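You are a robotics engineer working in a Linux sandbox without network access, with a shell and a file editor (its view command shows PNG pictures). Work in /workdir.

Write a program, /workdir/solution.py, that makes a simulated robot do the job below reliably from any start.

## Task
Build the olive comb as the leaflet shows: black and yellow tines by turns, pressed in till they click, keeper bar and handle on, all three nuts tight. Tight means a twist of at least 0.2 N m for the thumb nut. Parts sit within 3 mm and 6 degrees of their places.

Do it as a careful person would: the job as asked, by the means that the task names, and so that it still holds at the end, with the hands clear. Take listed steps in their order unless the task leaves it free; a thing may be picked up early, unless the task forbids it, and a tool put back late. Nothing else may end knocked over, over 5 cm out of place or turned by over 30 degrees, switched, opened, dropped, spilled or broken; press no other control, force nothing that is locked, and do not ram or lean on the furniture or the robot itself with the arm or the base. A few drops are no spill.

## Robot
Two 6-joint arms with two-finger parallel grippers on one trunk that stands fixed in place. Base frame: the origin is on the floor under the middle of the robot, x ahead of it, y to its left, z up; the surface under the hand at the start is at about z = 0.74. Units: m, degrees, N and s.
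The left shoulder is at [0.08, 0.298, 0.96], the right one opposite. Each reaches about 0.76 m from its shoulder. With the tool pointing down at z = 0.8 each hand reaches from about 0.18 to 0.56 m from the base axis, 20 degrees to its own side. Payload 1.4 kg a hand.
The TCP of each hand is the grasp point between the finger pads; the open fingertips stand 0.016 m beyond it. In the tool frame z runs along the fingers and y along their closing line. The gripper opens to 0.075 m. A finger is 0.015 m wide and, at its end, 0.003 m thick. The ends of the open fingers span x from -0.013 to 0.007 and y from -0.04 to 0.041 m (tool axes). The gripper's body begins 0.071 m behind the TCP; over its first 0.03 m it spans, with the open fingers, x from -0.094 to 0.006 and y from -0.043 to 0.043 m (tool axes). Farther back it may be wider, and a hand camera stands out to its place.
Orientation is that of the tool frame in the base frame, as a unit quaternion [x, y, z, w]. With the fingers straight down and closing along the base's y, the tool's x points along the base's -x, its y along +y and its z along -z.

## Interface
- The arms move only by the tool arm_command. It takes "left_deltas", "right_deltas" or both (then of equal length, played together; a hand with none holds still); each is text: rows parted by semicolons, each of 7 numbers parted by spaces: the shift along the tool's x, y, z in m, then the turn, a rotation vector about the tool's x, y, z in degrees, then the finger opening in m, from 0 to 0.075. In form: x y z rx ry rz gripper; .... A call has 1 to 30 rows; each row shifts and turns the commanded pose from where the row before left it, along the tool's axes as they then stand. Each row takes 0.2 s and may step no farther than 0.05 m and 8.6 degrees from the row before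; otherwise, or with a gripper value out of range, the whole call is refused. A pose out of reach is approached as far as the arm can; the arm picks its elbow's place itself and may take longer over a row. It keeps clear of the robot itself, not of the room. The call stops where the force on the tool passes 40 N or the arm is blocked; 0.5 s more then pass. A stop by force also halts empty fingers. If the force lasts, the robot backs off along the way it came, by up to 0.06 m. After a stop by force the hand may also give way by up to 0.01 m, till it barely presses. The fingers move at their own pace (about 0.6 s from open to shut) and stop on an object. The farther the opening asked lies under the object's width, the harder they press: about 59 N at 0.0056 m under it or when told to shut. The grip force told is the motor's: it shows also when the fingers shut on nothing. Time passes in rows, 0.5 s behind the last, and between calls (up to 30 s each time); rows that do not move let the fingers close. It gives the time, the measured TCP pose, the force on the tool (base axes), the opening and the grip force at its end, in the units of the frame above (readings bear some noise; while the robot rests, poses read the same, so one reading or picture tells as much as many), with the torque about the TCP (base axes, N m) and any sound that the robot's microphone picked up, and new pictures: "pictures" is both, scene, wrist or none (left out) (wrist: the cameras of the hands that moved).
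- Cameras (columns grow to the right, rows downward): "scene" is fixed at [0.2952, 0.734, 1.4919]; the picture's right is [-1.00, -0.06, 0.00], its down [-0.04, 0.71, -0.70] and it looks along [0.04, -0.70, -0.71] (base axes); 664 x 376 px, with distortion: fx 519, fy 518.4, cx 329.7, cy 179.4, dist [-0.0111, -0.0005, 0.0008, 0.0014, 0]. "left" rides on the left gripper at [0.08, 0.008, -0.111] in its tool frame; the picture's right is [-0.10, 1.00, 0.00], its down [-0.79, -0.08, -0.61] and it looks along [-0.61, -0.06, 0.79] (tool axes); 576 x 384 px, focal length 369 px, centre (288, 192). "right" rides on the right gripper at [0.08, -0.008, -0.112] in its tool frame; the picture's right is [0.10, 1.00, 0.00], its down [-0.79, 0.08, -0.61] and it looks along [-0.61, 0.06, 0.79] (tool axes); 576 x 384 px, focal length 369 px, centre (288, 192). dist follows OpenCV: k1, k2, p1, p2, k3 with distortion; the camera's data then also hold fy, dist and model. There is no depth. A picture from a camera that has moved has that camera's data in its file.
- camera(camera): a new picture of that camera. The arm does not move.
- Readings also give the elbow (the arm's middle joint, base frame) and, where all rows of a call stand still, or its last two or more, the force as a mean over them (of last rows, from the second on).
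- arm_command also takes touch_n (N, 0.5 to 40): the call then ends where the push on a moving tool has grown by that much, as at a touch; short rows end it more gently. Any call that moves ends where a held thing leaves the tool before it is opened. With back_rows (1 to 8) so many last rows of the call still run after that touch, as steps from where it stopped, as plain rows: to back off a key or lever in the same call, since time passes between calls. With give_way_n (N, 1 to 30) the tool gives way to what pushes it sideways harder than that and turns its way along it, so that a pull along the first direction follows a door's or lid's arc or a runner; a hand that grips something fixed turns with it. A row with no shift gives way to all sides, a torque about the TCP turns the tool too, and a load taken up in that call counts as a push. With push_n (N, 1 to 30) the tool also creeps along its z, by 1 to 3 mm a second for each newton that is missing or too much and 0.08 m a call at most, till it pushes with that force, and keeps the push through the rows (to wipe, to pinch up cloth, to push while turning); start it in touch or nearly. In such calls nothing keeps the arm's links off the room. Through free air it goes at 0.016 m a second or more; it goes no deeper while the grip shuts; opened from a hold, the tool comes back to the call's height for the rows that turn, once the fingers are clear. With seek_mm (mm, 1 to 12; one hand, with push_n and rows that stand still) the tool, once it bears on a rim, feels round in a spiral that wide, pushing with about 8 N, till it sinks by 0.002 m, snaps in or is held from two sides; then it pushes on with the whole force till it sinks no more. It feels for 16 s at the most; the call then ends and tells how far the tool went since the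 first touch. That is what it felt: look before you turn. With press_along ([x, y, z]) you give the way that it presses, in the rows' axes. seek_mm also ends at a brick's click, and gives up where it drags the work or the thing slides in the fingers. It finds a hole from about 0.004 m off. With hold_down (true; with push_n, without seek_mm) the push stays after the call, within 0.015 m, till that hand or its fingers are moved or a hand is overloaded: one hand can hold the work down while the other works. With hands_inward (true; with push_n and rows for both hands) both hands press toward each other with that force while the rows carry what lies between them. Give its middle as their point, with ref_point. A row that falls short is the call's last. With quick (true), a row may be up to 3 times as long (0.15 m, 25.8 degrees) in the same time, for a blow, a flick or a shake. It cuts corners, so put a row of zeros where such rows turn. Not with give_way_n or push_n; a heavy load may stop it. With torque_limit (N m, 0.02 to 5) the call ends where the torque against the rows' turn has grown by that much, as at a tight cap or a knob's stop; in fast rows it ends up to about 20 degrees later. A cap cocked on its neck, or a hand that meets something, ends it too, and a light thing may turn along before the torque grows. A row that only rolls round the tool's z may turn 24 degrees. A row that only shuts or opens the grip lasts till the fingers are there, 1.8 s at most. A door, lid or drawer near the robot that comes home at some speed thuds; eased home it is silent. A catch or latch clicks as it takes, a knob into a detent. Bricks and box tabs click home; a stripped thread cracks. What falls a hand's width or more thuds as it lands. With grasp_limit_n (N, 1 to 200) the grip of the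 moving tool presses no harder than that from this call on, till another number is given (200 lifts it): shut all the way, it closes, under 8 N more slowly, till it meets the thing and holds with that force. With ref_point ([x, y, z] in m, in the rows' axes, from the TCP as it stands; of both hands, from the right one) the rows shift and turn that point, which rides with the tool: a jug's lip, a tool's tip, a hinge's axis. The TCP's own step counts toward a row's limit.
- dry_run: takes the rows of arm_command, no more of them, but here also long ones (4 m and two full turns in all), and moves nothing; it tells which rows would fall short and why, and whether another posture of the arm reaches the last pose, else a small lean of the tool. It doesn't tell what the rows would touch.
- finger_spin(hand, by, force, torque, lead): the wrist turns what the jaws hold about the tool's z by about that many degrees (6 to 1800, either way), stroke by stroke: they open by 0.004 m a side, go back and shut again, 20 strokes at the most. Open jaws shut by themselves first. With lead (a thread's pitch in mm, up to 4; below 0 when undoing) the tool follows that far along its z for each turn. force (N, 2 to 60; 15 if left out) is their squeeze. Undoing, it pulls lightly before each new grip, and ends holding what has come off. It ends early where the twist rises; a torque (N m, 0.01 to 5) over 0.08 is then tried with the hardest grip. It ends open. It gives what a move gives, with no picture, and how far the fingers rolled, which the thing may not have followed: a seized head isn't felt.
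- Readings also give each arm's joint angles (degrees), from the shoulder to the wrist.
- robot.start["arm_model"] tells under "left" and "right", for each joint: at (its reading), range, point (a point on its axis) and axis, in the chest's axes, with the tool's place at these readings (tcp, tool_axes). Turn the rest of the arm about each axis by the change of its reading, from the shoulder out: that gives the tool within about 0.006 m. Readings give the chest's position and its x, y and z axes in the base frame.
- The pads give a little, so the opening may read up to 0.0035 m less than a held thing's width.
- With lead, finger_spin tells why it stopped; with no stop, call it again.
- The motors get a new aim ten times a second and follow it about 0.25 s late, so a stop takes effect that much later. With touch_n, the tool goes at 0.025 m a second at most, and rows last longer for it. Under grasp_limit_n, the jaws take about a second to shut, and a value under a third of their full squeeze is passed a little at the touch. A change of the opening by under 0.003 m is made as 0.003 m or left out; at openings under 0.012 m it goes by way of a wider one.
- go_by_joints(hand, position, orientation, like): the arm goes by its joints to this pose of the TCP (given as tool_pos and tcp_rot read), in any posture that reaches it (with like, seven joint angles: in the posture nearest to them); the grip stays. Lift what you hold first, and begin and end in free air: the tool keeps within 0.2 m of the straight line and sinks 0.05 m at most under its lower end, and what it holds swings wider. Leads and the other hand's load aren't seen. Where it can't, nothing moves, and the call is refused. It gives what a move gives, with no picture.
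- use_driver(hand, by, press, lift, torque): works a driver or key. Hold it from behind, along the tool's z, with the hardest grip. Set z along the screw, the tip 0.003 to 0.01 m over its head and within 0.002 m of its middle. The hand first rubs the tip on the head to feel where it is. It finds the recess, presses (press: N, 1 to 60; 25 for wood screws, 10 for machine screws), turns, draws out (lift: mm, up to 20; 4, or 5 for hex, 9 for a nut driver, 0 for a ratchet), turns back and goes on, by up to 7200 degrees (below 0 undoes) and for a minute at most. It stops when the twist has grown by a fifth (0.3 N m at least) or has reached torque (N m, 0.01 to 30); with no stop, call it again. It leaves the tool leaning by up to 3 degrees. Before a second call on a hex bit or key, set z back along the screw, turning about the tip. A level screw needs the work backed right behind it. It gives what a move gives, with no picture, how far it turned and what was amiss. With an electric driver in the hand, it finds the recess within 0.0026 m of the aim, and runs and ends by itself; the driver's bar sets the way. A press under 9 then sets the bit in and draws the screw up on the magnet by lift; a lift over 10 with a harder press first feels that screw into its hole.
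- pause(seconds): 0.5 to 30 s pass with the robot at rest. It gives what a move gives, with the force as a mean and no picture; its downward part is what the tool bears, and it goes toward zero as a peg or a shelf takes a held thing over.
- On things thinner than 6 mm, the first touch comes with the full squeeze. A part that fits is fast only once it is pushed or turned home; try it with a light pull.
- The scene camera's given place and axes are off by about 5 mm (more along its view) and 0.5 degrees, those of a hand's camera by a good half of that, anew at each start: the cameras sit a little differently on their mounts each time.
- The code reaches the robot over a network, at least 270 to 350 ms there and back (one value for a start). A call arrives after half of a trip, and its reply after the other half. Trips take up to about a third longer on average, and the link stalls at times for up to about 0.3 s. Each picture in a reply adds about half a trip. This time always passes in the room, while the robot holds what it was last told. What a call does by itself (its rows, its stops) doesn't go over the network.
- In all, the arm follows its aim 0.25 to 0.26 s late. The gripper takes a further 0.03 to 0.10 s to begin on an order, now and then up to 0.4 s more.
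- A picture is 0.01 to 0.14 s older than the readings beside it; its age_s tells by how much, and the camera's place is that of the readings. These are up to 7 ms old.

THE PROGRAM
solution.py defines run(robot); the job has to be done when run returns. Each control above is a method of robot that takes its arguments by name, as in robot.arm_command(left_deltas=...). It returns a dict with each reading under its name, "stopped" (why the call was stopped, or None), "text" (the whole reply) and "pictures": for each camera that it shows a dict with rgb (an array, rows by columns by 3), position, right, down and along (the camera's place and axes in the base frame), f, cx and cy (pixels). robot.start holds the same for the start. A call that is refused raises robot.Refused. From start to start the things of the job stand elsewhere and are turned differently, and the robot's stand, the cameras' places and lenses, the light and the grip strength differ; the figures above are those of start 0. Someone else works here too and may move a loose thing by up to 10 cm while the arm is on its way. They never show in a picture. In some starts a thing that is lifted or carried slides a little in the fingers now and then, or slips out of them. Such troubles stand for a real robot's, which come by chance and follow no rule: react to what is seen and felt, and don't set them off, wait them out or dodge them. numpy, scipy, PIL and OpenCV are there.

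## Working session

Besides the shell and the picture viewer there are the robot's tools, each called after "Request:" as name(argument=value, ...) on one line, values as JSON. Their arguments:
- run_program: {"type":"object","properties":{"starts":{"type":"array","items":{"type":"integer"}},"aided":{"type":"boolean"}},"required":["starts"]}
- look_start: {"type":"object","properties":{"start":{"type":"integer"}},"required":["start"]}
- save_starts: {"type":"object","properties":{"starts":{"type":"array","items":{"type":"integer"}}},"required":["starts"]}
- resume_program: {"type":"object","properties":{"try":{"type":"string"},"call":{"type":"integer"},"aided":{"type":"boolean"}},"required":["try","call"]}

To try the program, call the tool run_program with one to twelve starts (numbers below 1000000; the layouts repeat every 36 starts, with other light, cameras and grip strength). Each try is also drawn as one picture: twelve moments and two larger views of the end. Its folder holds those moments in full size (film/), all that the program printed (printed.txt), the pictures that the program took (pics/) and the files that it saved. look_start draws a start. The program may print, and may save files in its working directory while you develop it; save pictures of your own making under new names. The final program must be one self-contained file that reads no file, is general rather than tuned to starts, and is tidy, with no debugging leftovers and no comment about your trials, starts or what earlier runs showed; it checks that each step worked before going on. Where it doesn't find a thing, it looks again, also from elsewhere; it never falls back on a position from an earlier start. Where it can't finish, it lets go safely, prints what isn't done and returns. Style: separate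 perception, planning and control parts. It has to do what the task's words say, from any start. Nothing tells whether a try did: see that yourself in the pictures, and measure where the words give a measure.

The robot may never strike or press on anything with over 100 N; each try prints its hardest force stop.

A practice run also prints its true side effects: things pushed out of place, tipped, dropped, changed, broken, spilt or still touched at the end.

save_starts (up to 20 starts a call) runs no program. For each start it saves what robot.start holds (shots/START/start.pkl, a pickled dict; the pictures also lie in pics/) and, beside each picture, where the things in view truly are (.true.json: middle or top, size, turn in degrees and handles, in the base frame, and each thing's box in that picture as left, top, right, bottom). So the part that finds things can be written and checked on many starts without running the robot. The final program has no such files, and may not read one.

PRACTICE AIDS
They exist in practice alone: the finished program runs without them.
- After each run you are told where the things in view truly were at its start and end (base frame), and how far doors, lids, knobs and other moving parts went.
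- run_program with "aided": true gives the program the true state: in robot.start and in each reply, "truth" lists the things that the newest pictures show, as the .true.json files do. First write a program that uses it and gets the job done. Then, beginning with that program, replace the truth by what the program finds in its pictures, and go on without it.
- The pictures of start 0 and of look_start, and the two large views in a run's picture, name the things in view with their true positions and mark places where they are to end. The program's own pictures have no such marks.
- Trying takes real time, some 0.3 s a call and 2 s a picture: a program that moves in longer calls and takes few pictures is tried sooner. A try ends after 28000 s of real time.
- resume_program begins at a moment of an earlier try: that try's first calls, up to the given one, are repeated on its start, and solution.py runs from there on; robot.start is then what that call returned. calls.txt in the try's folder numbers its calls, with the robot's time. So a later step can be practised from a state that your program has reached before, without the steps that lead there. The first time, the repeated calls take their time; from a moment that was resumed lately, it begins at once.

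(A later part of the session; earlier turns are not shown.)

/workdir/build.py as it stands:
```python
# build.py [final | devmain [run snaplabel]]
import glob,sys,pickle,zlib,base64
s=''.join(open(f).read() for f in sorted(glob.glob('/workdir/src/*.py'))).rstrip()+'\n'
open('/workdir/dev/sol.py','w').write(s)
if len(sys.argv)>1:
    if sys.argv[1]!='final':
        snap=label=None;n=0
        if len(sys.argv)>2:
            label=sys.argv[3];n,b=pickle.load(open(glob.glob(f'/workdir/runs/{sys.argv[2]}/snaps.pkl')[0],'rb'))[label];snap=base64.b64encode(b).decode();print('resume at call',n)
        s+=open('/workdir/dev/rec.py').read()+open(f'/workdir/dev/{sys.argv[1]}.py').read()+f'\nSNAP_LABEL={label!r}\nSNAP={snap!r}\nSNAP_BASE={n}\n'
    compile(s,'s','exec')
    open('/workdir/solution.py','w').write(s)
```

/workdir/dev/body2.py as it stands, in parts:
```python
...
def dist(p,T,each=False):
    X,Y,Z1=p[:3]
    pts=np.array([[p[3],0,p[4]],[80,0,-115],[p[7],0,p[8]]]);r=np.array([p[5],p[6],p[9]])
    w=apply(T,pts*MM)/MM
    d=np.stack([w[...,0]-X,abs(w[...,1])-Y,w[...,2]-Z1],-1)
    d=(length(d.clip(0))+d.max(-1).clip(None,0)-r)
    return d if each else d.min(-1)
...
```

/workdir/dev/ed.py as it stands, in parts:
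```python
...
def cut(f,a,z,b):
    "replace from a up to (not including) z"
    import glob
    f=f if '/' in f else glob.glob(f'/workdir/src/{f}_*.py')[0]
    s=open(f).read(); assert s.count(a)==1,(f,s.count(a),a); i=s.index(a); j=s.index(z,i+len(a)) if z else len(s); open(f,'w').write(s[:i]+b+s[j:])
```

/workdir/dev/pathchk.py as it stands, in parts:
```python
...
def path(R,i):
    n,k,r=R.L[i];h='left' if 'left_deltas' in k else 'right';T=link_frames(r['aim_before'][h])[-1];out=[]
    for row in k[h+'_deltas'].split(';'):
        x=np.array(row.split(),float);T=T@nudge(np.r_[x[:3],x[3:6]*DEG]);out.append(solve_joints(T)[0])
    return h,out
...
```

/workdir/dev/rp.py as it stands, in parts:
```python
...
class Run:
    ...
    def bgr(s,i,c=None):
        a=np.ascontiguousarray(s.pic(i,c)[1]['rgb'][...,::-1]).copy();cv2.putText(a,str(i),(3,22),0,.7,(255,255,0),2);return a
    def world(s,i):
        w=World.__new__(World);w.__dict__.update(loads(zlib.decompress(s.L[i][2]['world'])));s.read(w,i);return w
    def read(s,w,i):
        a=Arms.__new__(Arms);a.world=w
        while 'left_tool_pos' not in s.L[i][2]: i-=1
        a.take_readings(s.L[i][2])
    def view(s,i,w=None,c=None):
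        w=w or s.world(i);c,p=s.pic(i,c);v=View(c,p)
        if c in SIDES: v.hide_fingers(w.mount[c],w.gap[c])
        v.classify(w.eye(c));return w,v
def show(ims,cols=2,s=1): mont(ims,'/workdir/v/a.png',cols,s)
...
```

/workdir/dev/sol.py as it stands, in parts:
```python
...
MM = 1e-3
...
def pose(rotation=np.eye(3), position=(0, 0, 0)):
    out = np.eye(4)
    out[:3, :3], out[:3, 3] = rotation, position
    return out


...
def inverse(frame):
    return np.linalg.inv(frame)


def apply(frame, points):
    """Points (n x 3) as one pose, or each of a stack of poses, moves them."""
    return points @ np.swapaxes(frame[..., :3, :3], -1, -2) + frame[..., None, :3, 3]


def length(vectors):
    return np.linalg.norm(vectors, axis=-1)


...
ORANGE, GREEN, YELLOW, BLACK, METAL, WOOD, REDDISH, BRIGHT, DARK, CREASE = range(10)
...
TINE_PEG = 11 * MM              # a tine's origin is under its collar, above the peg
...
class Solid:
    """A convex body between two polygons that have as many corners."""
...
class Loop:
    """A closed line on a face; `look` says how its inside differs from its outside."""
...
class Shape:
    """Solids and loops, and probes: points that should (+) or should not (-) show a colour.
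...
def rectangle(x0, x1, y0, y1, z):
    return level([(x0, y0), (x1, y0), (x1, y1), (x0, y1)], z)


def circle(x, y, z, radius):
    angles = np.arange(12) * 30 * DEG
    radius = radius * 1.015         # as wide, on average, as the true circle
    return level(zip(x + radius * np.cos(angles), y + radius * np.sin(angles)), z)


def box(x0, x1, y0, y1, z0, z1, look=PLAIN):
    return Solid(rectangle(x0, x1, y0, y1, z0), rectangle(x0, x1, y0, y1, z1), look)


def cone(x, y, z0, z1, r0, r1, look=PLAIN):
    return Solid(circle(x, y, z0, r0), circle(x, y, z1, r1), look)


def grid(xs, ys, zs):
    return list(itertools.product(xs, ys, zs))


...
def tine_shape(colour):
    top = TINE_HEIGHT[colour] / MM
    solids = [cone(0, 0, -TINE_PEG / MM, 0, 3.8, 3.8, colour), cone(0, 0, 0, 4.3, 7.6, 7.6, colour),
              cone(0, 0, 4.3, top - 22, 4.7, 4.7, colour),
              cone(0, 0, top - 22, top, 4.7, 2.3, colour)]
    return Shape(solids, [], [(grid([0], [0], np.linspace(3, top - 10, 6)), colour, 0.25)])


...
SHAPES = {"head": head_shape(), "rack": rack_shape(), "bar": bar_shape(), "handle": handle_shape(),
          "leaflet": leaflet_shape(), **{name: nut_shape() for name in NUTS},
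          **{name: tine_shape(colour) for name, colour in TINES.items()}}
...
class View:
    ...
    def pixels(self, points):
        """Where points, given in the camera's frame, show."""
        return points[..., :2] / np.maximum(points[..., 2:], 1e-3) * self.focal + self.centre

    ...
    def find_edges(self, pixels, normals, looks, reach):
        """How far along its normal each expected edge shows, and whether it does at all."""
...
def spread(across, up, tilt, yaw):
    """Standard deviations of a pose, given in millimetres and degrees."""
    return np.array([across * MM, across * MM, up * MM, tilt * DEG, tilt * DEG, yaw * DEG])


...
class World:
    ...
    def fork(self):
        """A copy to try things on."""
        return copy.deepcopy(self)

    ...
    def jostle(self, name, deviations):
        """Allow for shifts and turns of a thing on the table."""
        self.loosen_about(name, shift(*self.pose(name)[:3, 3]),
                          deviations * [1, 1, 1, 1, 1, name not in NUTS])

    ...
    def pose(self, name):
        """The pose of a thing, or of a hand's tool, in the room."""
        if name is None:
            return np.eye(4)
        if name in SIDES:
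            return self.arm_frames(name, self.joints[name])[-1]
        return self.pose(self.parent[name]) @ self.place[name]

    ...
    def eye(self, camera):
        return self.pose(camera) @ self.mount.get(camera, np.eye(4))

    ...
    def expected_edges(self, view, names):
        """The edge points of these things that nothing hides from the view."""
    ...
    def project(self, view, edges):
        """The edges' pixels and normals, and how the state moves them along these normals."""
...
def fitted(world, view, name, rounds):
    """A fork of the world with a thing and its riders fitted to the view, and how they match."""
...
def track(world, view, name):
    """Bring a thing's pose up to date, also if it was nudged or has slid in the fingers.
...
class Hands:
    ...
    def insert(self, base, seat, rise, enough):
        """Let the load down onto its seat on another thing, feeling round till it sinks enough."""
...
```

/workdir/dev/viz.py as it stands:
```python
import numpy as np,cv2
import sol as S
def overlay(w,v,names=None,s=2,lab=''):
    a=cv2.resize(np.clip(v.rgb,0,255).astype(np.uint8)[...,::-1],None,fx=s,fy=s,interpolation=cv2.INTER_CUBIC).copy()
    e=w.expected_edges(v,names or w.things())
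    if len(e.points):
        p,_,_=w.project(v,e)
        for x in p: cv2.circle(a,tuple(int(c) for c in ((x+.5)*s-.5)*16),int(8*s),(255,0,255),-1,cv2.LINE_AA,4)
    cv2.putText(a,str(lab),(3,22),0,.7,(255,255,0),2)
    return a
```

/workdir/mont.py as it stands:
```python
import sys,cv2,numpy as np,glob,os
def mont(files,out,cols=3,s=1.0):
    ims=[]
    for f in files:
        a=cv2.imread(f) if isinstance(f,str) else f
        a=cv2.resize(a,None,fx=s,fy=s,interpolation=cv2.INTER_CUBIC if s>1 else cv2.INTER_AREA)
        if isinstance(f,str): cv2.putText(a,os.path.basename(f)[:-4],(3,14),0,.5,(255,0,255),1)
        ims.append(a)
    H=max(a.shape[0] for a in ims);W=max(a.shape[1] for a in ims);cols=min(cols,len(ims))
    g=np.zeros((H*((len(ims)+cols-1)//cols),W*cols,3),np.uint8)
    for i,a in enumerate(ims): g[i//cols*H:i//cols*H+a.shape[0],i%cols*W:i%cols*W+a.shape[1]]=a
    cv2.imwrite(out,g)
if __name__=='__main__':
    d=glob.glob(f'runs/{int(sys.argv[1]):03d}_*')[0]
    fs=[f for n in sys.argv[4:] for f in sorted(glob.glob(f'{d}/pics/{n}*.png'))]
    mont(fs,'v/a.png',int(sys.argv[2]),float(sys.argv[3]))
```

```bash
cd /workdir && cat runs/015_*/out.txt | grep TEXT | sed 's/^\[[0-9 ]*\] *//; s/[0-9.-]\+/N/g' | cut -c1-230 | sort | uniq -c | sort -rn | head -30; cat dev/rp.py dev/ed.py dev/held.py; cat dev/tr.sh dev/lg.sh
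```

```text
    121 TEXT  heard: snap
     15 TEXT stopped in row N (right hand): the torque grew by the amount asked; the commanded pose is now the measured one 
      6 TEXT stopped in row N (left hand): the torque grew by the amount asked; the commanded pose is now the measured one 
import pickle,glob,zlib,sys,os,numpy as np,cv2,json
sys.path.insert(0,'/workdir');sys.path.insert(0,'/workdir/dev')
from mont import mont
from sol import *
import sol as S
from viz import overlay
np.set_printoptions(precision=2,suppress=True,linewidth=200)
class U(pickle.Unpickler):
    def find_class(s,m,n): return getattr(S,n) if m in('solution','__main__','solx') else super().find_class(m,n)
def loads(b):
    import io;return U(io.BytesIO(b)).load()
class Run:
    def __init__(s,run):
        s.d=sorted(glob.glob(f'/workdir/runs/{run}*'))[0] if not os.path.isdir(f'/workdir/runs/{run}') else f'/workdir/runs/{run}';s.L=pickle.load(open(s.d+'/log.pkl','rb'))
        s.P=[i for i,(n,k,r) in enumerate(s.L) if r.get('pictures')]
    def pic(s,i,c=None):
        r=s.L[i][2];c=c or list(r['pictures'])[0];p=dict(r['pictures'][c])
        if p['rgb'] is None: p['rgb']=cv2.imread(sorted(glob.glob(f'{s.d}/pics/*_{c}.png'),key=lambda f:int(os.path.basename(f).split('_')[0]))[-sum(1 for k in s.P if k>=i and c in s.L[k][2]['pictures'])])[...,::-1]
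        return c,p
    def bgr(s,i,c=None):
        a=np.ascontiguousarray(s.pic(i,c)[1]['rgb'][...,::-1]).copy();cv2.putText(a,str(i),(3,22),0,.7,(255,255,0),2);return a
    def world(s,i):
        w=World.__new__(World);w.__dict__.update(loads(zlib.decompress(s.L[i][2]['world'])));s.read(w,i);return w
    def read(s,w,i):
        a=Arms.__new__(Arms);a.world=w
        while 'left_tool_pos' not in s.L[i][2]: i-=1
        a.take_readings(s.L[i][2])
    def view(s,i,w=None,c=None):
        w=w or s.world(i);c,p=s.pic(i,c);v=View(c,p)
        if c in SIDES: v.hide_fingers(w.mount[c],w.gap[c])
        v.classify(w.eye(c));return w,v
def show(ims,cols=2,s=1): mont(ims,'/workdir/v/a.png',cols,s)
if __name__=='__main__':
    R=Run(sys.argv[1]);print(R.P);show([R.bgr(int(i)) for i in sys.argv[4:]],int(sys.argv[2]),float(sys.argv[3]))
def snap(run,label):
    n,b=pickle.load(open(f'/workdir/runs/{run}/snaps.pkl','rb'))[label];w,a,j=loads(zlib.decompress(b))[:3];W=World.__new__(World);W.__dict__.update(w);return W,a,j
def sub(f,a,b):
    import glob
    f=f if '/' in f else glob.glob(f'/workdir/src/{f}_*.py')[0]
    s=open(f).read(); assert s.count(a)==1,(f,s.count(a),a); open(f,'w').write(s.replace(a,b,1))
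def cut(f,a,z,b):
    "replace from a up to (not including) z"
    import glob
    f=f if '/' in f else glob.glob(f'/workdir/src/{f}_*.py')[0]
    s=open(f).read(); assert s.count(a)==1,(f,s.count(a),a); i=s.index(a); j=s.index(z,i+len(a)) if z else len(s); open(f,'w').write(s[:i]+b+s[j:])
from rp import *
def crop(run,i,n=None,sz=60,sc=3):
    R=Run(run)
    if i not in R.P: i=max(p for p in R.P if p<i)
    w,v=R.view(i);n=n or w.held(v.camera);e=w.expected_edges(v,[n]);px,nm,_=w.project(v,e)
    c=px.mean(0).astype(int) if len(px) else (288,192);a=R.bgr(i);x0,y0=np.clip(c[0]-sz,0,576-2*sz),np.clip(c[1]-sz,0,384-2*sz)
    b=cv2.resize(a[y0:y0+2*sz,x0:x0+2*sz],None,fx=sc,fy=sc,interpolation=cv2.INTER_CUBIC)
    if len(px):
      off,f=v.find_edges(px,nm,e.looks,np.full(len(px),3.))
      for p,k,o in zip(px,f,off): cv2.circle(b,tuple(((p-[x0,y0]+.5)*sc).astype(int)),2,(0,255,0) if k and abs(o)<1.5 else (255,0,255),-1)
    cv2.putText(b,f'{run[-2:]}:{i}',(3,22),0,.7,(255,255,0),2)
    return b
#!/bin/bash
# tr.sh RUNPREFIX : troubles per start
for d in /workdir/runs/$1*; do echo "== $(basename $d)"; awk '/SNAP [a-z]/ && !/SNAP trouble/ {s=$4" "$5" "$6} /TROUBLE|GAVE|Error/ {print s": "$0}' $d/out.txt | sed "s/TROUBLE the //; s/is not where it was/LOST/; s/'//g" | cut -c1-170; done
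#!/bin/bash
# lg.sh RUN from to : log lines between calls
awk -v a=$2 -v b=$3 '{n=substr($1,2)+0} n>=a && n<=b' /workdir/runs/$1/out.txt | sed 's/bias.*F/F/; s/  */ /g' | cut -c1-${4:-170}
```

```bash
cd /workdir && cat > dev/pecks.py <<'E'
import sys,glob,re
for f in sorted(glob.glob(f'/workdir/runs/{sys.argv[1]}_*/out.txt')):
    out=[];name=None;n=None
    for l in open(f):
        m=re.search(r'SNAP (\w)\w*( tine)? ?(\d*)$',l)
        if m and 'trouble' not in l: name=m[1] if m[2] else l.split('SNAP ')[1][:3]
        if '> insert' in l: n=0
        elif n is not None and re.search(r'track \w+ head',l): n+=1
        elif n is not None and ('> let_go' in l or '> press' in l or 'TROUBLE' in l): out.append(f'{name}{n}'+'!'*('TROUBLE' in l));n=None
    print(f.split('/')[-2],' '.join(out))
E
python dev/pecks.py 015
```

```text
015_start36 y2 y2 y2 y0 y2 y0 y2 y0 y2 y2 y0 y2 y2 b2 b2 b2 b2 b2 b2 bar2 nut3 nut2
015_start37 y2 y2 y2 y2 y2 b2 b2 b2 b3 b2 b2 bar2 nut2 nut2 han20! han12 nut2
015_start38 y2 y2 y2 y2 y2 b2 b2 b2 b2 b2 b2 bar2 nut2 nut2 han1!
015_start39 y2 y0 y2 y2 y2 y2 y2 b2 b2 b2 b2 b3 b2 bar20! bar2 nut2 nut2
015_start40 y3 y0 y2 y2 y2 y2 y2 b2 b2 b2 b2 b2 b2 bar2 nut2 nut2 han20! han12 nut2
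015_start41 y2 y2 y2 y2 y2 b2 b2 b2 b3 b2 b2 bar2 nut2 nut2 han1!
015_start42 
015_start43 y2 y2 y2 y2 y2 b2 b2 b2 b2 b3 b2 bar2 nut2 nut2 han1! han0!
015_start44 y2 y2 y2 y2 y2 b5 b2 b2 b2 b2 b2 bar2 nut2 nut2 han20! han2 nut2
015_start45 y2 y2 y2 y2 y2 b2 b2 b2 b2 b2 b2 bar2 nut4 nut2
015_start46 y2 y2 y2 y2 y2 b2 b2 b3 b2 b2 b2 bar2 nut2 nut3
015_start47 y2 y2 y2 y2 y2 b2 b2 b2 b2 b2 b1! b2 bar2 nut6! nut1! nut16! nut1! nut20! nut6! nut1! nut1!
```

```bash
cd /workdir && export OMP_NUM_THREADS=1 && cp -r src src_v1 && cat > /tmp/e1.py <<'E'
import sys;sys.path.insert(0,'/workdir/dev')
from ed import *
cut('b','    solids = [cone(0, 0, -TINE_PEG / MM','    return Shape(solids, [], [(grid([0], [0]','''    profile = [(-TINE_PEG / MM, -9, 2.45, 3.68), (-9, 0, 3.68, 3.68), (0, 4.45, 7.5, 7.5),
               (4.45, top - 22, 4.8, 4.8), (top - 22, top, 4.8, 2.3)]
    solids = [cone(0, 0, *piece, colour) for piece in profile]
''')
E
python /tmp/e1.py; python build.py; grep -n "SNAP handle" runs/015_start{37,40,44}/out.txt; grep -h "robot's body" -m2 runs/015_start36/out.txt | head -3; python - <<'E'
import sys;sys.path.insert(0,'/workdir/dev')
from rp import *
R=Run('015_start36')
for n,k,r in R.L:
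    if 'body' in r['text']: print(r['stopped'],'|',r['text'][-400:]);break
E
awk '/SNAP handle/{f=1} f' runs/015_start44/out.txt | sed 's/bias.*F/F/; s/  */ /g' | cut -c1-150 | head -40
```

```text
runs/015_start37/out.txt:455:[512 1260] SNAP handle
runs/015_start40/out.txt:505:[550 1429] SNAP handle
runs/015_start44/out.txt:550:[585 1445] SNAP handle
None | ight_contact_force: [1.3, -1.0, -0.1]
right_ft_torque: [0.01, 0.02, -0.01]
right_finger_gap: 0.0358
right_gripper_force: 0.0
right_joint angles: [-52.5, 4.6, 0.0, 95.9, 81.0, 90.4, 6.0]
right_elbow: [0.0849, -0.333, 1.2231]
left joints allow a turn about the tool's z of: [0.0, -200.0]
chest position: [0.0, -0.0001, 0.96]
chest axes: [[1.0, 0.0, 0.0001], [0.0, 1.0, 0.0001], [-0.0001, -0.0001, 1.0]]
[585 1445] SNAP handle
[585 1445] PLAN ((head (0.562 -0.018 -90))) cpu 6.34
[585 1445] > move head (0.562 -0.018 -90)
[585 1445] > take head (0 4 0)
[586 1460] travel l [396. -11. 820.] lean 30 miss [2.6 1.1 4.1] F [0.0, -1.4, 2.3] gap 35.7
[587 1460] track left head True 711/795 [-0.5 0.1 -0. ] [0. 0. 0.1] arm [-0.1 -0.5 0.3]
[588 1465] travel l [431. -18. 759.] lean 30 miss [-4.5 -2.5 -2.4] F [-1.2, 1.3, 0.8] gap 47.7
[589 1466] glide l [431. -18. 759.] lean 30 miss [-0.5 -0.8 -1.2] F [-0.6, -0.6, -1.5] gap 47.7
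[591 1470] glide l [430. -19. 788.] lean 30 miss [-15.7 10. -20.1] F [-4.1, 2.1, -5.1] gap 31.8
[592 1470] CARRIED [([0.464, -0.023, 0.772], -104.0, 5)]
[592 1470] > set_down (0.562 -0.018 -90)
[593 1476] travel l [484. -18. 763.] lean 30 miss [-5. -2.4 -1.8] F [0.5, -0.6, -0.3] gap 31.8
[594 1478] glide l [484. -18. 757.] lean 30 miss [ 0.3 -0.8 1.7] F [2.7, -3.4, 0.0] gap 31.8
[594 1478] > let_go None (0.562 -0.018 -90)
[595 1480] > find_again head left
[596 1485] travel l [439. 66. 939.] lean 24 miss [12.5 2. 12.2] F [3.4, -2.3, 0.8] gap 40.8
[597 1485] recognise left head True 602/635 544/605 [ 2. -0.5 0. ] [ 0. -0. -0.4] arm [ 0.1 -0.1 -0.2]
[597 1485] > take handle (1 15 0)
[598 1492] travel l [ 200. 500. 1000.] lean 0 miss [2.2 3.4 0.1] F [2.8, 2.7, 1.9] gap 40.8
[600 1501] travel r [ 492. -195. 830.] lean 0 miss [ 2.3 -4.3 -7.2] F [-7.4, -4.5, 0.5] gap 35.7
[601 1501] track right handle False 0/146 4/110 [-0. -0. 0.] [ 0. -0. -0.] arm [0. 0. 0.]
[601 1501] TROUBLE the handle is not where it was ['fit', 'take', 'reach_for', 'make_sure', 'glance']
[601 1501] SNAP trouble601
[601 1501] > find_again handle
[602 1508] travel r [ 439. -213. 983.] lean 0 miss [ 3.7 3.4 -2.6] F [6.2, 0.5, 2.3] gap 35.7
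[603 1508] recognise right handle True 54/54 22/50 26/56 [ 64.1 -57.4 0. ] [ 0. 0. -53.1] arm [-0.2 0.1 0. ]
[603 1508] PLAN () cpu 5.58
[603 1508] > take handle (1 16 0)
[604 1519] travel r [ 556. -250. 829.] lean 10 miss [-4. -4.8 -2. ] F [3.7, 0.8, 1.0] gap 35.7
[605 1519] track right handle True 124/139 [-0.2 1.1 -0. ] [0. 0. 0.3] arm [-0.1 -0.8 -0. ]
[606 1523] travel r [ 565. -240. 760.] lean 10 miss [3.3 1. 3. ] F [-0.2, 0.2, -0.2] gap 41.7
[607 1523] track right handle True 128/185 130/187 [ 0.5 0.4 -0. ] [-0. 0. 0.] arm [-0.4 0.3 0.8]
[608 1526] glide r [ 566. -241. 760.] lean 10 miss [0.7 0. 1. ] F [4.2, -0.5, -1.4] gap 41.7
[609 1527] > insert head (0.000 -0.130 0) 0.0245 0.0040
[610 1535] travel r [421. -19. 845.] lean 10 miss [-1.1 -1.1 -4.8] F [2.3, 0.3, -0.6] gap 25.5
[611 1535] track right handle True 90/127 112/128 [-0.2 4.9 -3.2] [ 0.4 0. -0.4] arm [0. 0. 0.]
[611 1535] track right head True 246/258 [-0.3 0.1 0. ] [ 0. 0. -0.] arm [-0.2 -0.3 -0.5]
[612 1540] travel r [426. -19. 794.] lean 10 miss [-0.4 0.4 -0.2] F [-0.4, 0.3, -0.3] gap 25.5
[613 1540] track right handle True 123/129 [-0.1 0.8 -0.5] [0.1 0. 0. ] arm [0. 0. 0.]
[613 1540] track right head True 142/160 [ 0.2 0. -0. ] [ 0. -0. -0.] arm [-0.3 0.6 0.4]
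```

```bash
cd /workdir && export OMP_NUM_THREADS=1 && python - <<'E'
import sys;sys.path.insert(0,'/workdir/dev')
from rp import *
import re
R=Run('015_start36')
for n,k,r in R.L:
    if 'body' in r['text']: print([l for l in r['text'].split('\n') if 'body' in l]);break
ims=[]
for s in (37,40,44):
    R=Run(f'015_start{s}');L=open(R.d+'/out.txt').read().split('SNAP handle')[1].split('> insert')[1]
    ids=sorted({int(m) for m in re.findall(r'\[(\d+) \d+\] +track \w+ handle',L)})[:2]
    for i in ids:
        w,v=R.view(i);track(w,v,'handle');track(w,v,'head');ims.append(overlay(w,v,['handle','head'],1,f'{s}:{i}'))
show(ims,2,1)
E
```

```text
["left hand out of reach, approached as far as the arm can: row 6 (row 6: the arm would meet the robot's body; short by 0.002 m and 7.0 degrees)"]
```

View /workdir/v/a.png

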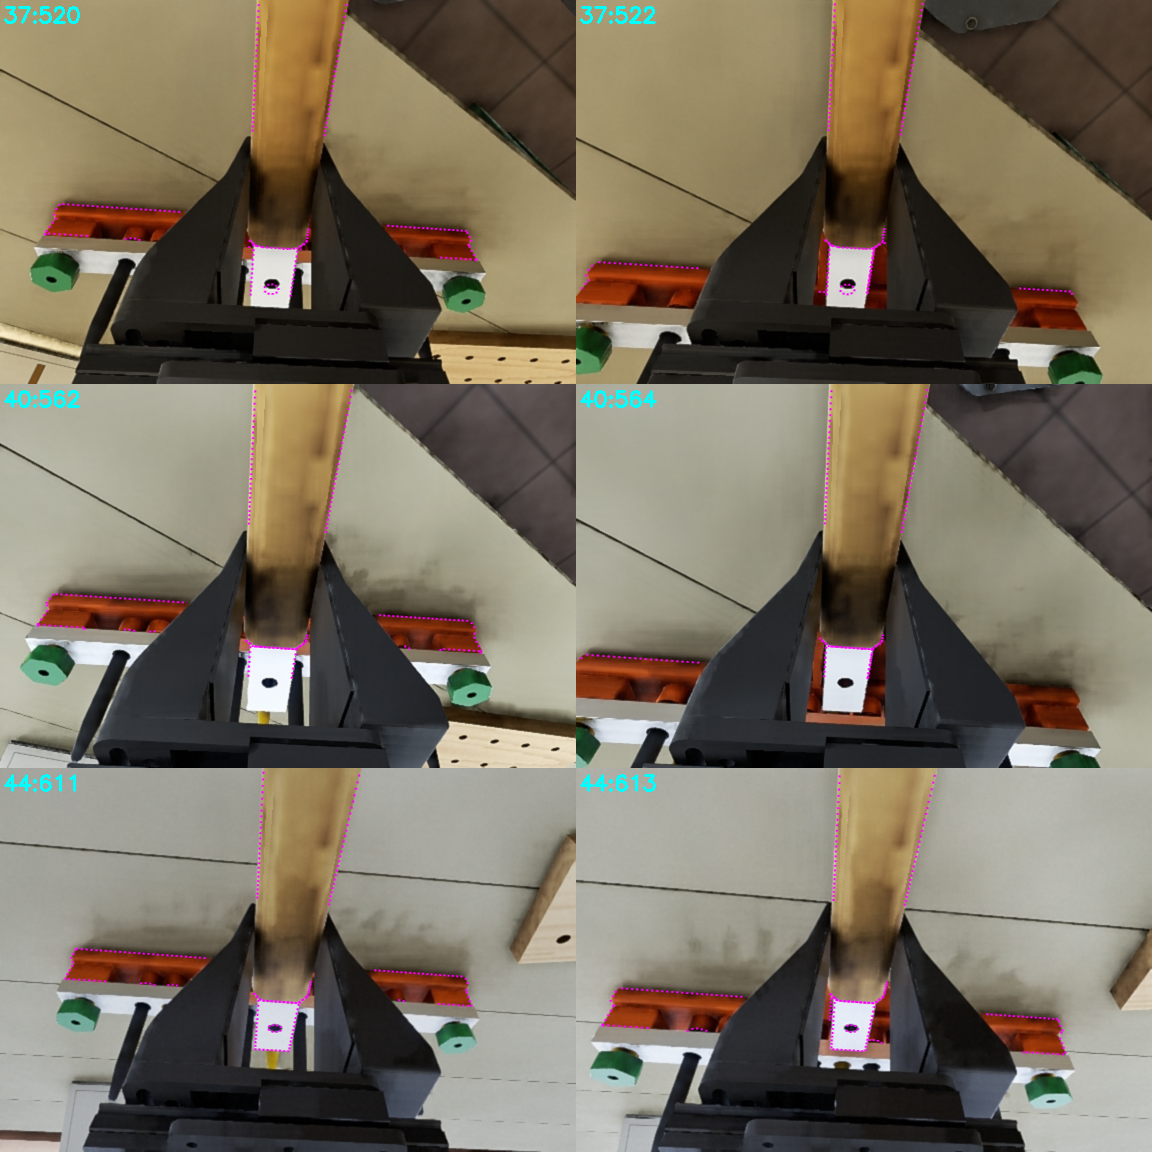

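```bash
cd /workdir && export OMP_NUM_THREADS=1 && cat > dev/hpics.py <<'E'
from rp import *
import re
def pics(name,runs,pat='True'):
    for run in runs:
        R=Run(run);L=open(R.d+'/out.txt').read()
        for i in sorted({int(m) for m in re.findall(r'\[(\d+) \d+\] +(?:track|recognise) \w+ %s %s'%(name,pat),L)}): yield R,i
if __name__=='__main__':
    ims=[]
    for R,i in pics('handle',[f'015_start{s}' for s in range(36,48)]):
        w=R.world(i)
        if w.parent['handle']: continue
        w,v=R.view(i,w)
        if length(w.pose('handle')[:3,3]-v.eye[:3,3])>0.24: continue
        c=v.pixels(apply(inverse(v.eye)@w.pose('handle'),np.array([[0,0.01,0.013]])))[0].astype(int)
        a=R.bgr(i);x0,y0=np.clip(c[0]-60,0,576-120),np.clip(c[1]-130,0,384-260)
        ims.append(cv2.resize(a[y0:y0+260,x0:x0+120],None,fx=2,fy=2,interpolation=cv2.INTER_CUBIC))
    print(len(ims));show(ims[:12],6,1)
E
cd dev; python hpics.py
```

```text
31
```

View /workdir/v/a.png

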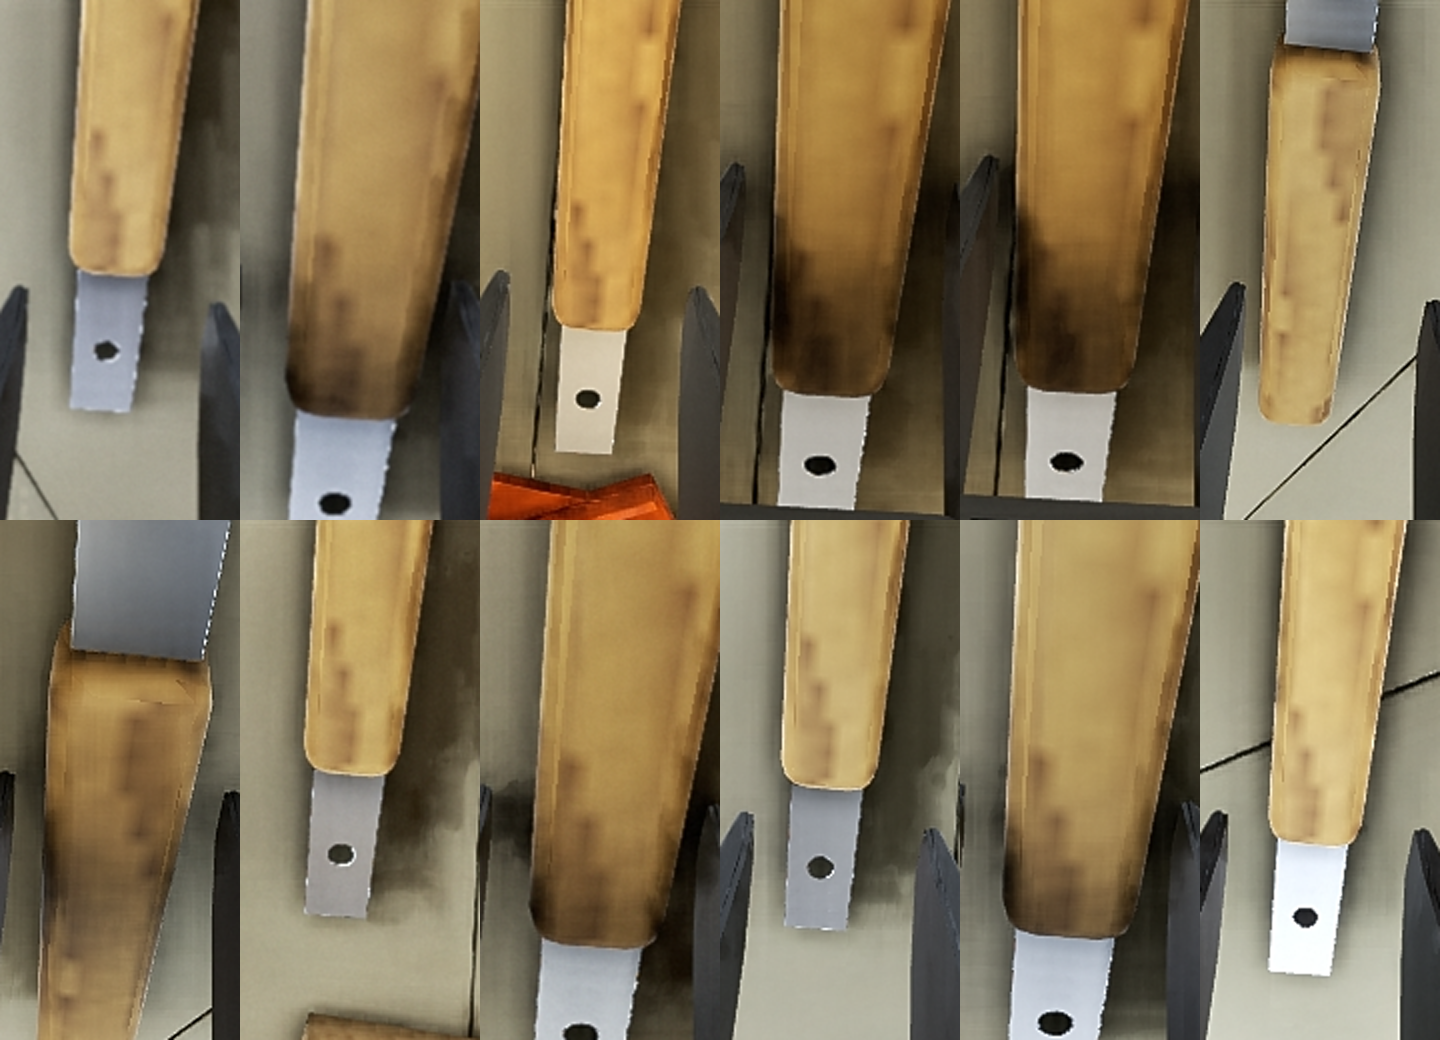

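```bash
cd /workdir && export OMP_NUM_THREADS=1 && cat > dev/hfit.py <<'E'
from hpics import *
def shape(hw,r,ye,yb,tw,hr,te):
    k=r*(1-np.sqrt(.5))*0.93
    def ring(y,inset):
        a=hw-inset;q=[(a,hw-r),(a-k*(r-inset)/r,a-k*(r-inset)/r),(hw-r,a)]
        sec=q+[(-z,x) for x,z in q]+[(-x,-z) for x,z in q]+[(z,-x) for x,z in q]
        return [(x,y,13+z) for x,z in sec]
    rings=[ring(yb,r*.8),ring(yb+k,k),ring(yb+r,0),ring(ye-r,0),ring(ye-k,k),ring(ye,r*.8)]
    loops=[Loop(rectangle(-tw,tw,38,te,19.1),CREASE),Loop(circle(0,68,19.1,hr),DARK)]
    return Shape([*[Solid(a,b,WOOD) for a,b in itertools.pairwise(rings)],box(-tw,tw,36,te,7,19.1)],loops,[],shaded=8)
D=[]
for R,i in pics('handle',[f'015_start{s}' for s in range(36,48)]):
    w=R.world(i)
    if w.parent['handle']: continue
    w,v=R.view(i,w)
    if length(w.pose('handle')[:3,3]-v.eye[:3,3])>0.3: continue
    if track(w,v,'handle'): D.append((w,v))
p=np.array([13,6,38,-92,10,3.55,92.])
for it in range(4):
    A=np.zeros((7,7));b=np.zeros(7);sh=[]
    SHAPES['handle']=s0=shape(*p);ss=[shape(*(p+d*.1)) for d in np.eye(7)]
    for w0,v in D:
        w=w0.fork();w.jostle('handle',spread(2,0,0,1));w,m=fitted(w,v,'handle',2);sh.append(m.share)
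        e=w.expected_edges(v,['handle']);px,nm,sl=w.project(v,e);off,f=v.find_edges(px,nm,e.looks,np.full(len(px),3.5))
        d=s0.ends-s0.starts;t=(((e.points[:,None]-s0.starts)*d).sum(-1)/((d*d).sum(-1)+1e-15)).clip(0,1);dist=length(s0.starts+t[...,None]*d-e.points[:,None])+(s0.looks!=e.looks[:,None]);j=dist.argmin(1);t=t[np.arange(len(j)),j][:,None]
        T=inverse(w.eye(v.camera))@w.pose('handle')
        J=np.array([((v.pixels(apply(T,s.starts[j]*(1-t)+s.ends[j]*t))-px)*nm).sum(1)/.1 for s in ss]).T
        P=sl[:,w.block['handle'][[0,1,5]]];wt=np.sqrt(f/(1+(off/1.5)**2)**2)[:,None]
        J,P,o=J*wt,P*wt,off*wt[:,0];N=np.eye(len(o))-P@np.linalg.pinv(P)
        A+=J.T@N@J;b+=J.T@N@o
    p=p+np.linalg.solve(A+np.eye(7),b);print(len(D),p,np.mean(sh).round(2),np.min(sh).round(2),np.sqrt(np.diag(np.linalg.inv(A))))
E
cd dev; time python hfit.py
```

```text
31 [ 13.04   6.25  38.65 -92.35  10.03   3.71  91.91] 0.87 0.66 [0.01 0.08 0.1  0.2  0.01 0.05 0.09]
31 [ 13.06   6.4   38.96 -92.75  10.04   3.77  91.82] 0.88 0.7 [0.01 0.09 0.09 0.21 0.01 0.04 0.09]
31 [ 13.06   6.43  39.06 -93.15  10.04   3.8   91.75] 0.89 0.73 [0.01 0.08 0.08 0.19 0.01 0.04 0.08]
31 [ 13.06   6.46  39.09 -93.33  10.05   3.82  91.69] 0.88 0.73 [0.01 0.08 0.08 0.18 0.01 0.04 0.08]
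real	0m37.401s
user	0m36.638s
sys	0m0.582s
```

```bash
cd /workdir && export OMP_NUM_THREADS=1; python dev/tight.py 015; python dev/drift.py 015 | cut -c1-220; cat dev/tight.py
```

```text
36 nut 3 [0, 244, 128, 14, 261, 348] 0.795 0.789 .25 .35 .30 .30 .25 .46
36 nut 2 [0, 124, 247, 12, 136, 260, 24, 148, 273, 237, 237, 237, 237, 237, 237, 236, 237, 237, 237, 237, 237] 0.795 0.789 .33 .23 .21 .23 .44 .49
37 nut 2 [0, 243, 127, 12, 256, 348] 0.795 0.789 .29 .33 .28 .28 .30 .39
37 nut 3 [0, 244, 127, 12, 258, 350] 0.795 0.789 .19 .26 .27 .33 .41
38 nut 2 [0, 243, 127, 12, 257, 351] 0.795 0.789 .14 .25 .34 .35
38 nut 1 [0, 243, 125, 8, 249, 349] 0.795 0.789 .19 .26 .23 .34 .34
39 nut 2 [0, 244, 127, 16, 127, 127, 10, 353] 0.795 0.789 .19 .29 .43
39 nut 1 [0, 243, 126, 8, 251, 357, 357, 357, 357, 357, 357, 357, 357, 357] 0.795 0.789 0.1 0.1 0.1 0.1 0.1 0.1
40 nut 3 [0, 244, 128, 14, 258, 347] 0.795 0.789 .25 .32 .34 .33 .35 .42
40 nut 2 [0, 242, 126, 9, 253, 351] 0.795 0.789 .15 .27 .30 .39
41 nut 2 [0, 245, 129, 14, 261, 348] 0.795 0.789 .26 .28 .14 .27 .41 .44
41 nut 1 [0, 242, 124, 6, 249, 348] 0.795 0.789 .28 .18 .29 .24 .33 .40
43 nut 3 [0, 244, 129, 12, 257, 349] 0.795 0.789 .22 .20 .27 .19 .28 .40
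43 nut 1 [0, 244, 127, 10, 253, 346] 0.795 0.789 .26 .27 .32 .35 .32 .39
44 nut 2 [0, 242, 124, 5, 249, 349] 0.795 0.789 .29 .31 .25 .25 .29 .50
44 nut 1 [0, 1, 0, 0, 242, 127, 10, 251, 349] 0.795 0.789 .19 .26 .29 .23 .23 .47
45 nut 1 [0, 244, 128, 11, 255, 359] 0.795 0.789 .24 .46
45 nut 3 [0, 124, 246, 9] 0.795 0.793
46 nut 1 [0, 243, 125, 9, 252, 354] 0.795 0.789 .45 .30
46 nut 2 [0, 124, 247, 8, 8, 8, 131, 281, 281, 281] 0.795 0.792
36 l r0.49 l0 n 19 stops [19] oor 0 yaw 0 0 0 0 -1 -2 d 9 tw .23 .27 .24 .25 .35 .30 .30 .25 .46
36 l r0.33 l0 n 34 stops [34] oor 13 yaw 0 -1 -1 -2 -2 -3 -3 -3 -4 -7 -7 -7 -7 -7 -7 -7 41 41 20 20 20 d 41 tw .06 .08 .07 .08 .06 .07 .04 .06 .07 .19 .20 .25 .14 .22 .33 .23 .21 .23 .44 .49
37 r r0.41 l0 n 19 stops [19] oor 0 yaw 0 0 -1 -2 -3 -2 d 3 tw .22 .37 .29 .33 .28 .28 .30 .39
37 r r0.44 l0 n 19 stops [19] oor 0 yaw 0 0 0 0 0 1 d 3 tw .19 .26 .27 .33 .41
37 l r0.49 l0 n 19 stops [19] oor 21 yaw 0 0 -1 1 0 1 1 2 d 8 tw .04 .04 .05 .06 .07 .06 .05 .06 .04 .07 .04 .03 .00 .15 .41 .17 .34 .26 .31 .30 .34 .54
38 r r0.42 l0 n 19 stops [19] oor 0 yaw 0 0 -1 -2 -3 -3 d 4 tw .14 .25 .34 .35
38 r r0.37 l10 n 19 stops [19] oor 0 yaw 0 0 0 0 0 1 d 5 tw .19 .26 .23 .34 .34
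39 r r0.48 l0 n 19 stops [19] oor 0 yaw 0 0 0 0 -5 -5 -6 -4 d 28 tw .19 .29 .43
39 r r0.47 l0 n 19 stops [19] oor 20 yaw 0 1 1 2 2 8 12 12 12 12 12 12 12 12 d 18 tw 0.1 0.1 0.1 0.1 0.1 0.1 0.1 0.1 0.1 0.1 0.1 0.1
40 r r0.47 l0 n 19 stops [19] oor 0 yaw 0 -1 -2 -3 -4 -3 d 3 tw .25 .32 .34 .33 .35 .42
40 r r0.47 l0 n 19 stops [19] oor 0 yaw 0 1 1 1 1 3 d 3 tw .15 .27 .30 .39
40 r r0.38 l29 n 19 stops [19] oor 0 yaw 0 0 0 0 -1 0 d 4 tw .18 .35 .35
41 l r0.41 l10 n 19 stops [19] oor 0 yaw 0 -1 -2 -3 -5 -19 d 47 tw .12 .10 .31 .26 .28 .14 .27 .41 .44
41 l r0.37 l0 n 19 stops [19] oor 0 yaw 0 0 0 1 2 2 d 2 tw .28 .18 .29 .24 .33 .40
43 r r0.43 l10 n 19 stops [19] oor 0 yaw 0 0 -1 -1 -2 -20 d 55 tw .23 .22 .36 .30 .27 .20 .22 .20 .27 .19 .28 .40
43 r r0.43 l0 n 19 stops [19] oor 0 yaw 0 -1 -1 -2 -2 -1 d 6 tw .16 .26 .27 .32 .35 .32 .39
44 r r0.42 l52 n 19 stops [19] oor 0 yaw 0 0 -1 -1 -2 -10 d 48 tw .21 .24 .33 .29 .31 .25 .25 .29 .50
44 l r0.51 l30 n 19 stops [19] oor 0 yaw 0 0 49 49 49 48 48 47 25 d 101 tw .20 .22 .25 .26 .25 .23 .19 .26 .29 .23 .23 .47
44 r r0.52 l29 n 19 stops [19] oor 0 yaw 0 0 0 0 0 2 d 4 tw .24 .50
45 r r0.49 l0 n 19 stops [19] oor 0 yaw 0 0 0 -1 -1 -3 d 4 tw .24 .46
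45 r r0.35 l0 n 16 stops [] oor 0 yaw 0 -1 -1 -1 d 2 tw
46 r r0.42 l52 n 19 stops [19] oor 0 yaw 0 -1 -1 -2 -2 -2 d 5 tw .45 .30
46 l r0.51 l10 n 20 stops [] oor 0 yaw 0 0 0 1 1 1 0 -24 -24 -24 d 67 tw
from rp import *
import re
def segs_of(d):
    lines=open(d+'/out.txt').read().split('\n');segs=[];st=None
    for l in lines:
        m=re.match(r'\[(\d+) ',l)
        if not m: continue
        i=int(m[1])
        if 'SNAP' in l and 'trouble' not in l or 'GAVE' in l or 'real time' in l:
            if st: segs.append((st,i,nut));st=None
            nut=l[-5:] if 'SNAP nut' in l else None
        if '> let_go head' in l and nut: st=i
    return lines,segs
for d in sorted(glob.glob(f'/workdir/runs/{sys.argv[1]}*')):
    R=Run(os.path.basename(d));lines,segs=segs_of(d)
    for a,b,n in segs:
        out=[]
        for i in [i for i in R.P if a<=i<=b]:
            T=R.L[i][2]['truth'];w=R.world(i);H=[t for t in T if t['name']=='comb head']
            if not H: continue
            H=H[0];p=(on_table(*H['centre'][:2],H['yaw']*DEG)@shift(y=.035)@w.place[n])[:3,3]
            N=[t for t in T if 'nut' in t['name'] and length(t['centre'][:2]-p[:2])<.015]
            if N: out.append((N[0]['yaw']-H['yaw'],N[0]['centre'][2]))
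        tw=[l.split()[-1][1:4] for l in lines if '< twist' in l and a<=int(l[1:].split()[0])<=b]
        if out: print(d[-2:],n,[int((y-out[0][0])%360) for y,z in out],out[0][1],out[-1][1],*tw[-6:])
```

```bash
cd /workdir && export OMP_NUM_THREADS=1 && python - <<'E'
import sys;sys.path.insert(0,'/workdir/dev')
from rp import *
import re
R=Run('015_start43')
ks=set()
for n,k,r in R.L: ks|=set(r)
print(ks)
L=open(R.d+'/out.txt').read()
ids=[int(m) for m in re.findall(r'\[(\d+) \d+\] < twist',L)]
for i in range(ids[0]-3,ids[11]+3):
    n,k,r=R.L[i];s='right'
    print(i,r['time'],len(k[s+'_deltas'].split(';')),r[s+'_ft_torque'],r[s+'_contact_force'],r[s+'_joint angles'][-1],r[s+'_tool_pos'],r[s+'_finger_gap'],[l for l in r['text'].split('\n') if 'mean' in l and 'right' in l])
E
```

```text
{'stopped in row 3 (right hand)', 'left_gripper_force', "left joints allow a turn about the tool's z of", 'left_contact_force', 'time', 'text', "right joints allow a turn about the tool's z of", 'pictures', 'right_tcp_rot', 'stopped', 'left_elbow', 'right_tool_pos', 'aim_before', 'right_gripper_force', 'heard', 'real', 'truth', 'taken', 'right_joint angles', 'right_elbow', 'right_ft_torque', 'right_finger_gap', 'left_mean force', 'left_finger_gap', 'chest position', 'world', 'right_mean force', 'arm_model', 'left_tcp_rot', 'chest axes', 'left_joint angles', 'left_tool_pos', 'left_ft_torque', 'right_contact_force'}
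381 1009.1 3 [-0.19, 0.09, 0.02] [-0.7, -3.2, 13.9] -109.5 [0.3274, 0.0248, 0.8028] 0.026 []
382 1010.9 16 [-0.21, 0.04, -0.14] [4.0, 7.0, 1.2] -91.9 [0.3322, 0.0261, 0.805] 0.026 []
383 1012.5 3 [-0.31, 0.01, -0.06] [0.3, -1.8, 13.1] -91.8 [0.3281, 0.0263, 0.8019] 0.026 []
384 1013.8 1 [-0.26, -0.05, 0.23] [-0.9, -2.8, 14.1] -90.8 [0.3288, 0.0261, 0.8013] 0.026 []
385 1014.9 1 [-0.12, -0.15, 0.22] [-0.9, -3.0, 14.2] -88.0 [0.3288, 0.0261, 0.8012] 0.026 []
386 1016.0 1 [-0.29, 0.18, 0.36] [3.0, 3.1, 15.1] -85.2 [0.3288, 0.027, 0.8013] 0.026 []
387 1017.1 1 [-0.29, -0.03, 0.3] [2.6, 1.1, 13.8] -82.3 [0.3297, 0.0262, 0.801] 0.026 []
388 1018.3 1 [0.01, -0.04, 0.27] [-0.9, -3.9, 13.2] -79.6 [0.3296, 0.0246, 0.8006] 0.026 []
389 1019.4 1 [-0.17, 0.08, 0.2] [1.2, 1.2, 14.3] -76.4 [0.3293, 0.0255, 0.8007] 0.026 []
390 1020.5 1 [-0.15, -0.11, 0.22] [0.2, -3.7, 12.9] -73.5 [0.3292, 0.024, 0.8002] 0.026 []
391 1021.7 1 [-0.14, -0.02, 0.2] [1.4, 1.6, 13.1] -70.7 [0.3293, 0.0242, 0.8002] 0.026 []
392 1022.9 1 [0.22, -0.14, 0.27] [-1.4, -3.5, 13.9] -67.7 [0.329, 0.0237, 0.7999] 0.026 []
393 1024.0 1 [-0.14, -0.06, 0.19] [0.0, 1.3, 14.2] -64.7 [0.3287, 0.0238, 0.7999] 0.026 []
394 1025.2 1 [0.24, -0.24, 0.28] [-1.8, -4.6, 14.5] -62.0 [0.328, 0.0228, 0.7997] 0.026 []
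395 1026.3 1 [0.21, -0.45, 0.4] [-2.6, -6.1, 14.6] -59.5 [0.3278, 0.0226, 0.7994] 0.026 []
396 1027.8 3 [-0.24, -0.12, -0.12] [-1.0, 0.8, 0.1] -59.9 [0.3299, 0.021, 0.8033] 0.0258 []
397 1029.3 2 [-0.08, -0.05, -0.05] [0.5, 2.7, -0.6] -60.1 [0.3283, 0.0231, 0.8023] 0.0359 ['right_mean force: [1.06, 2.79, -0.06]']
```

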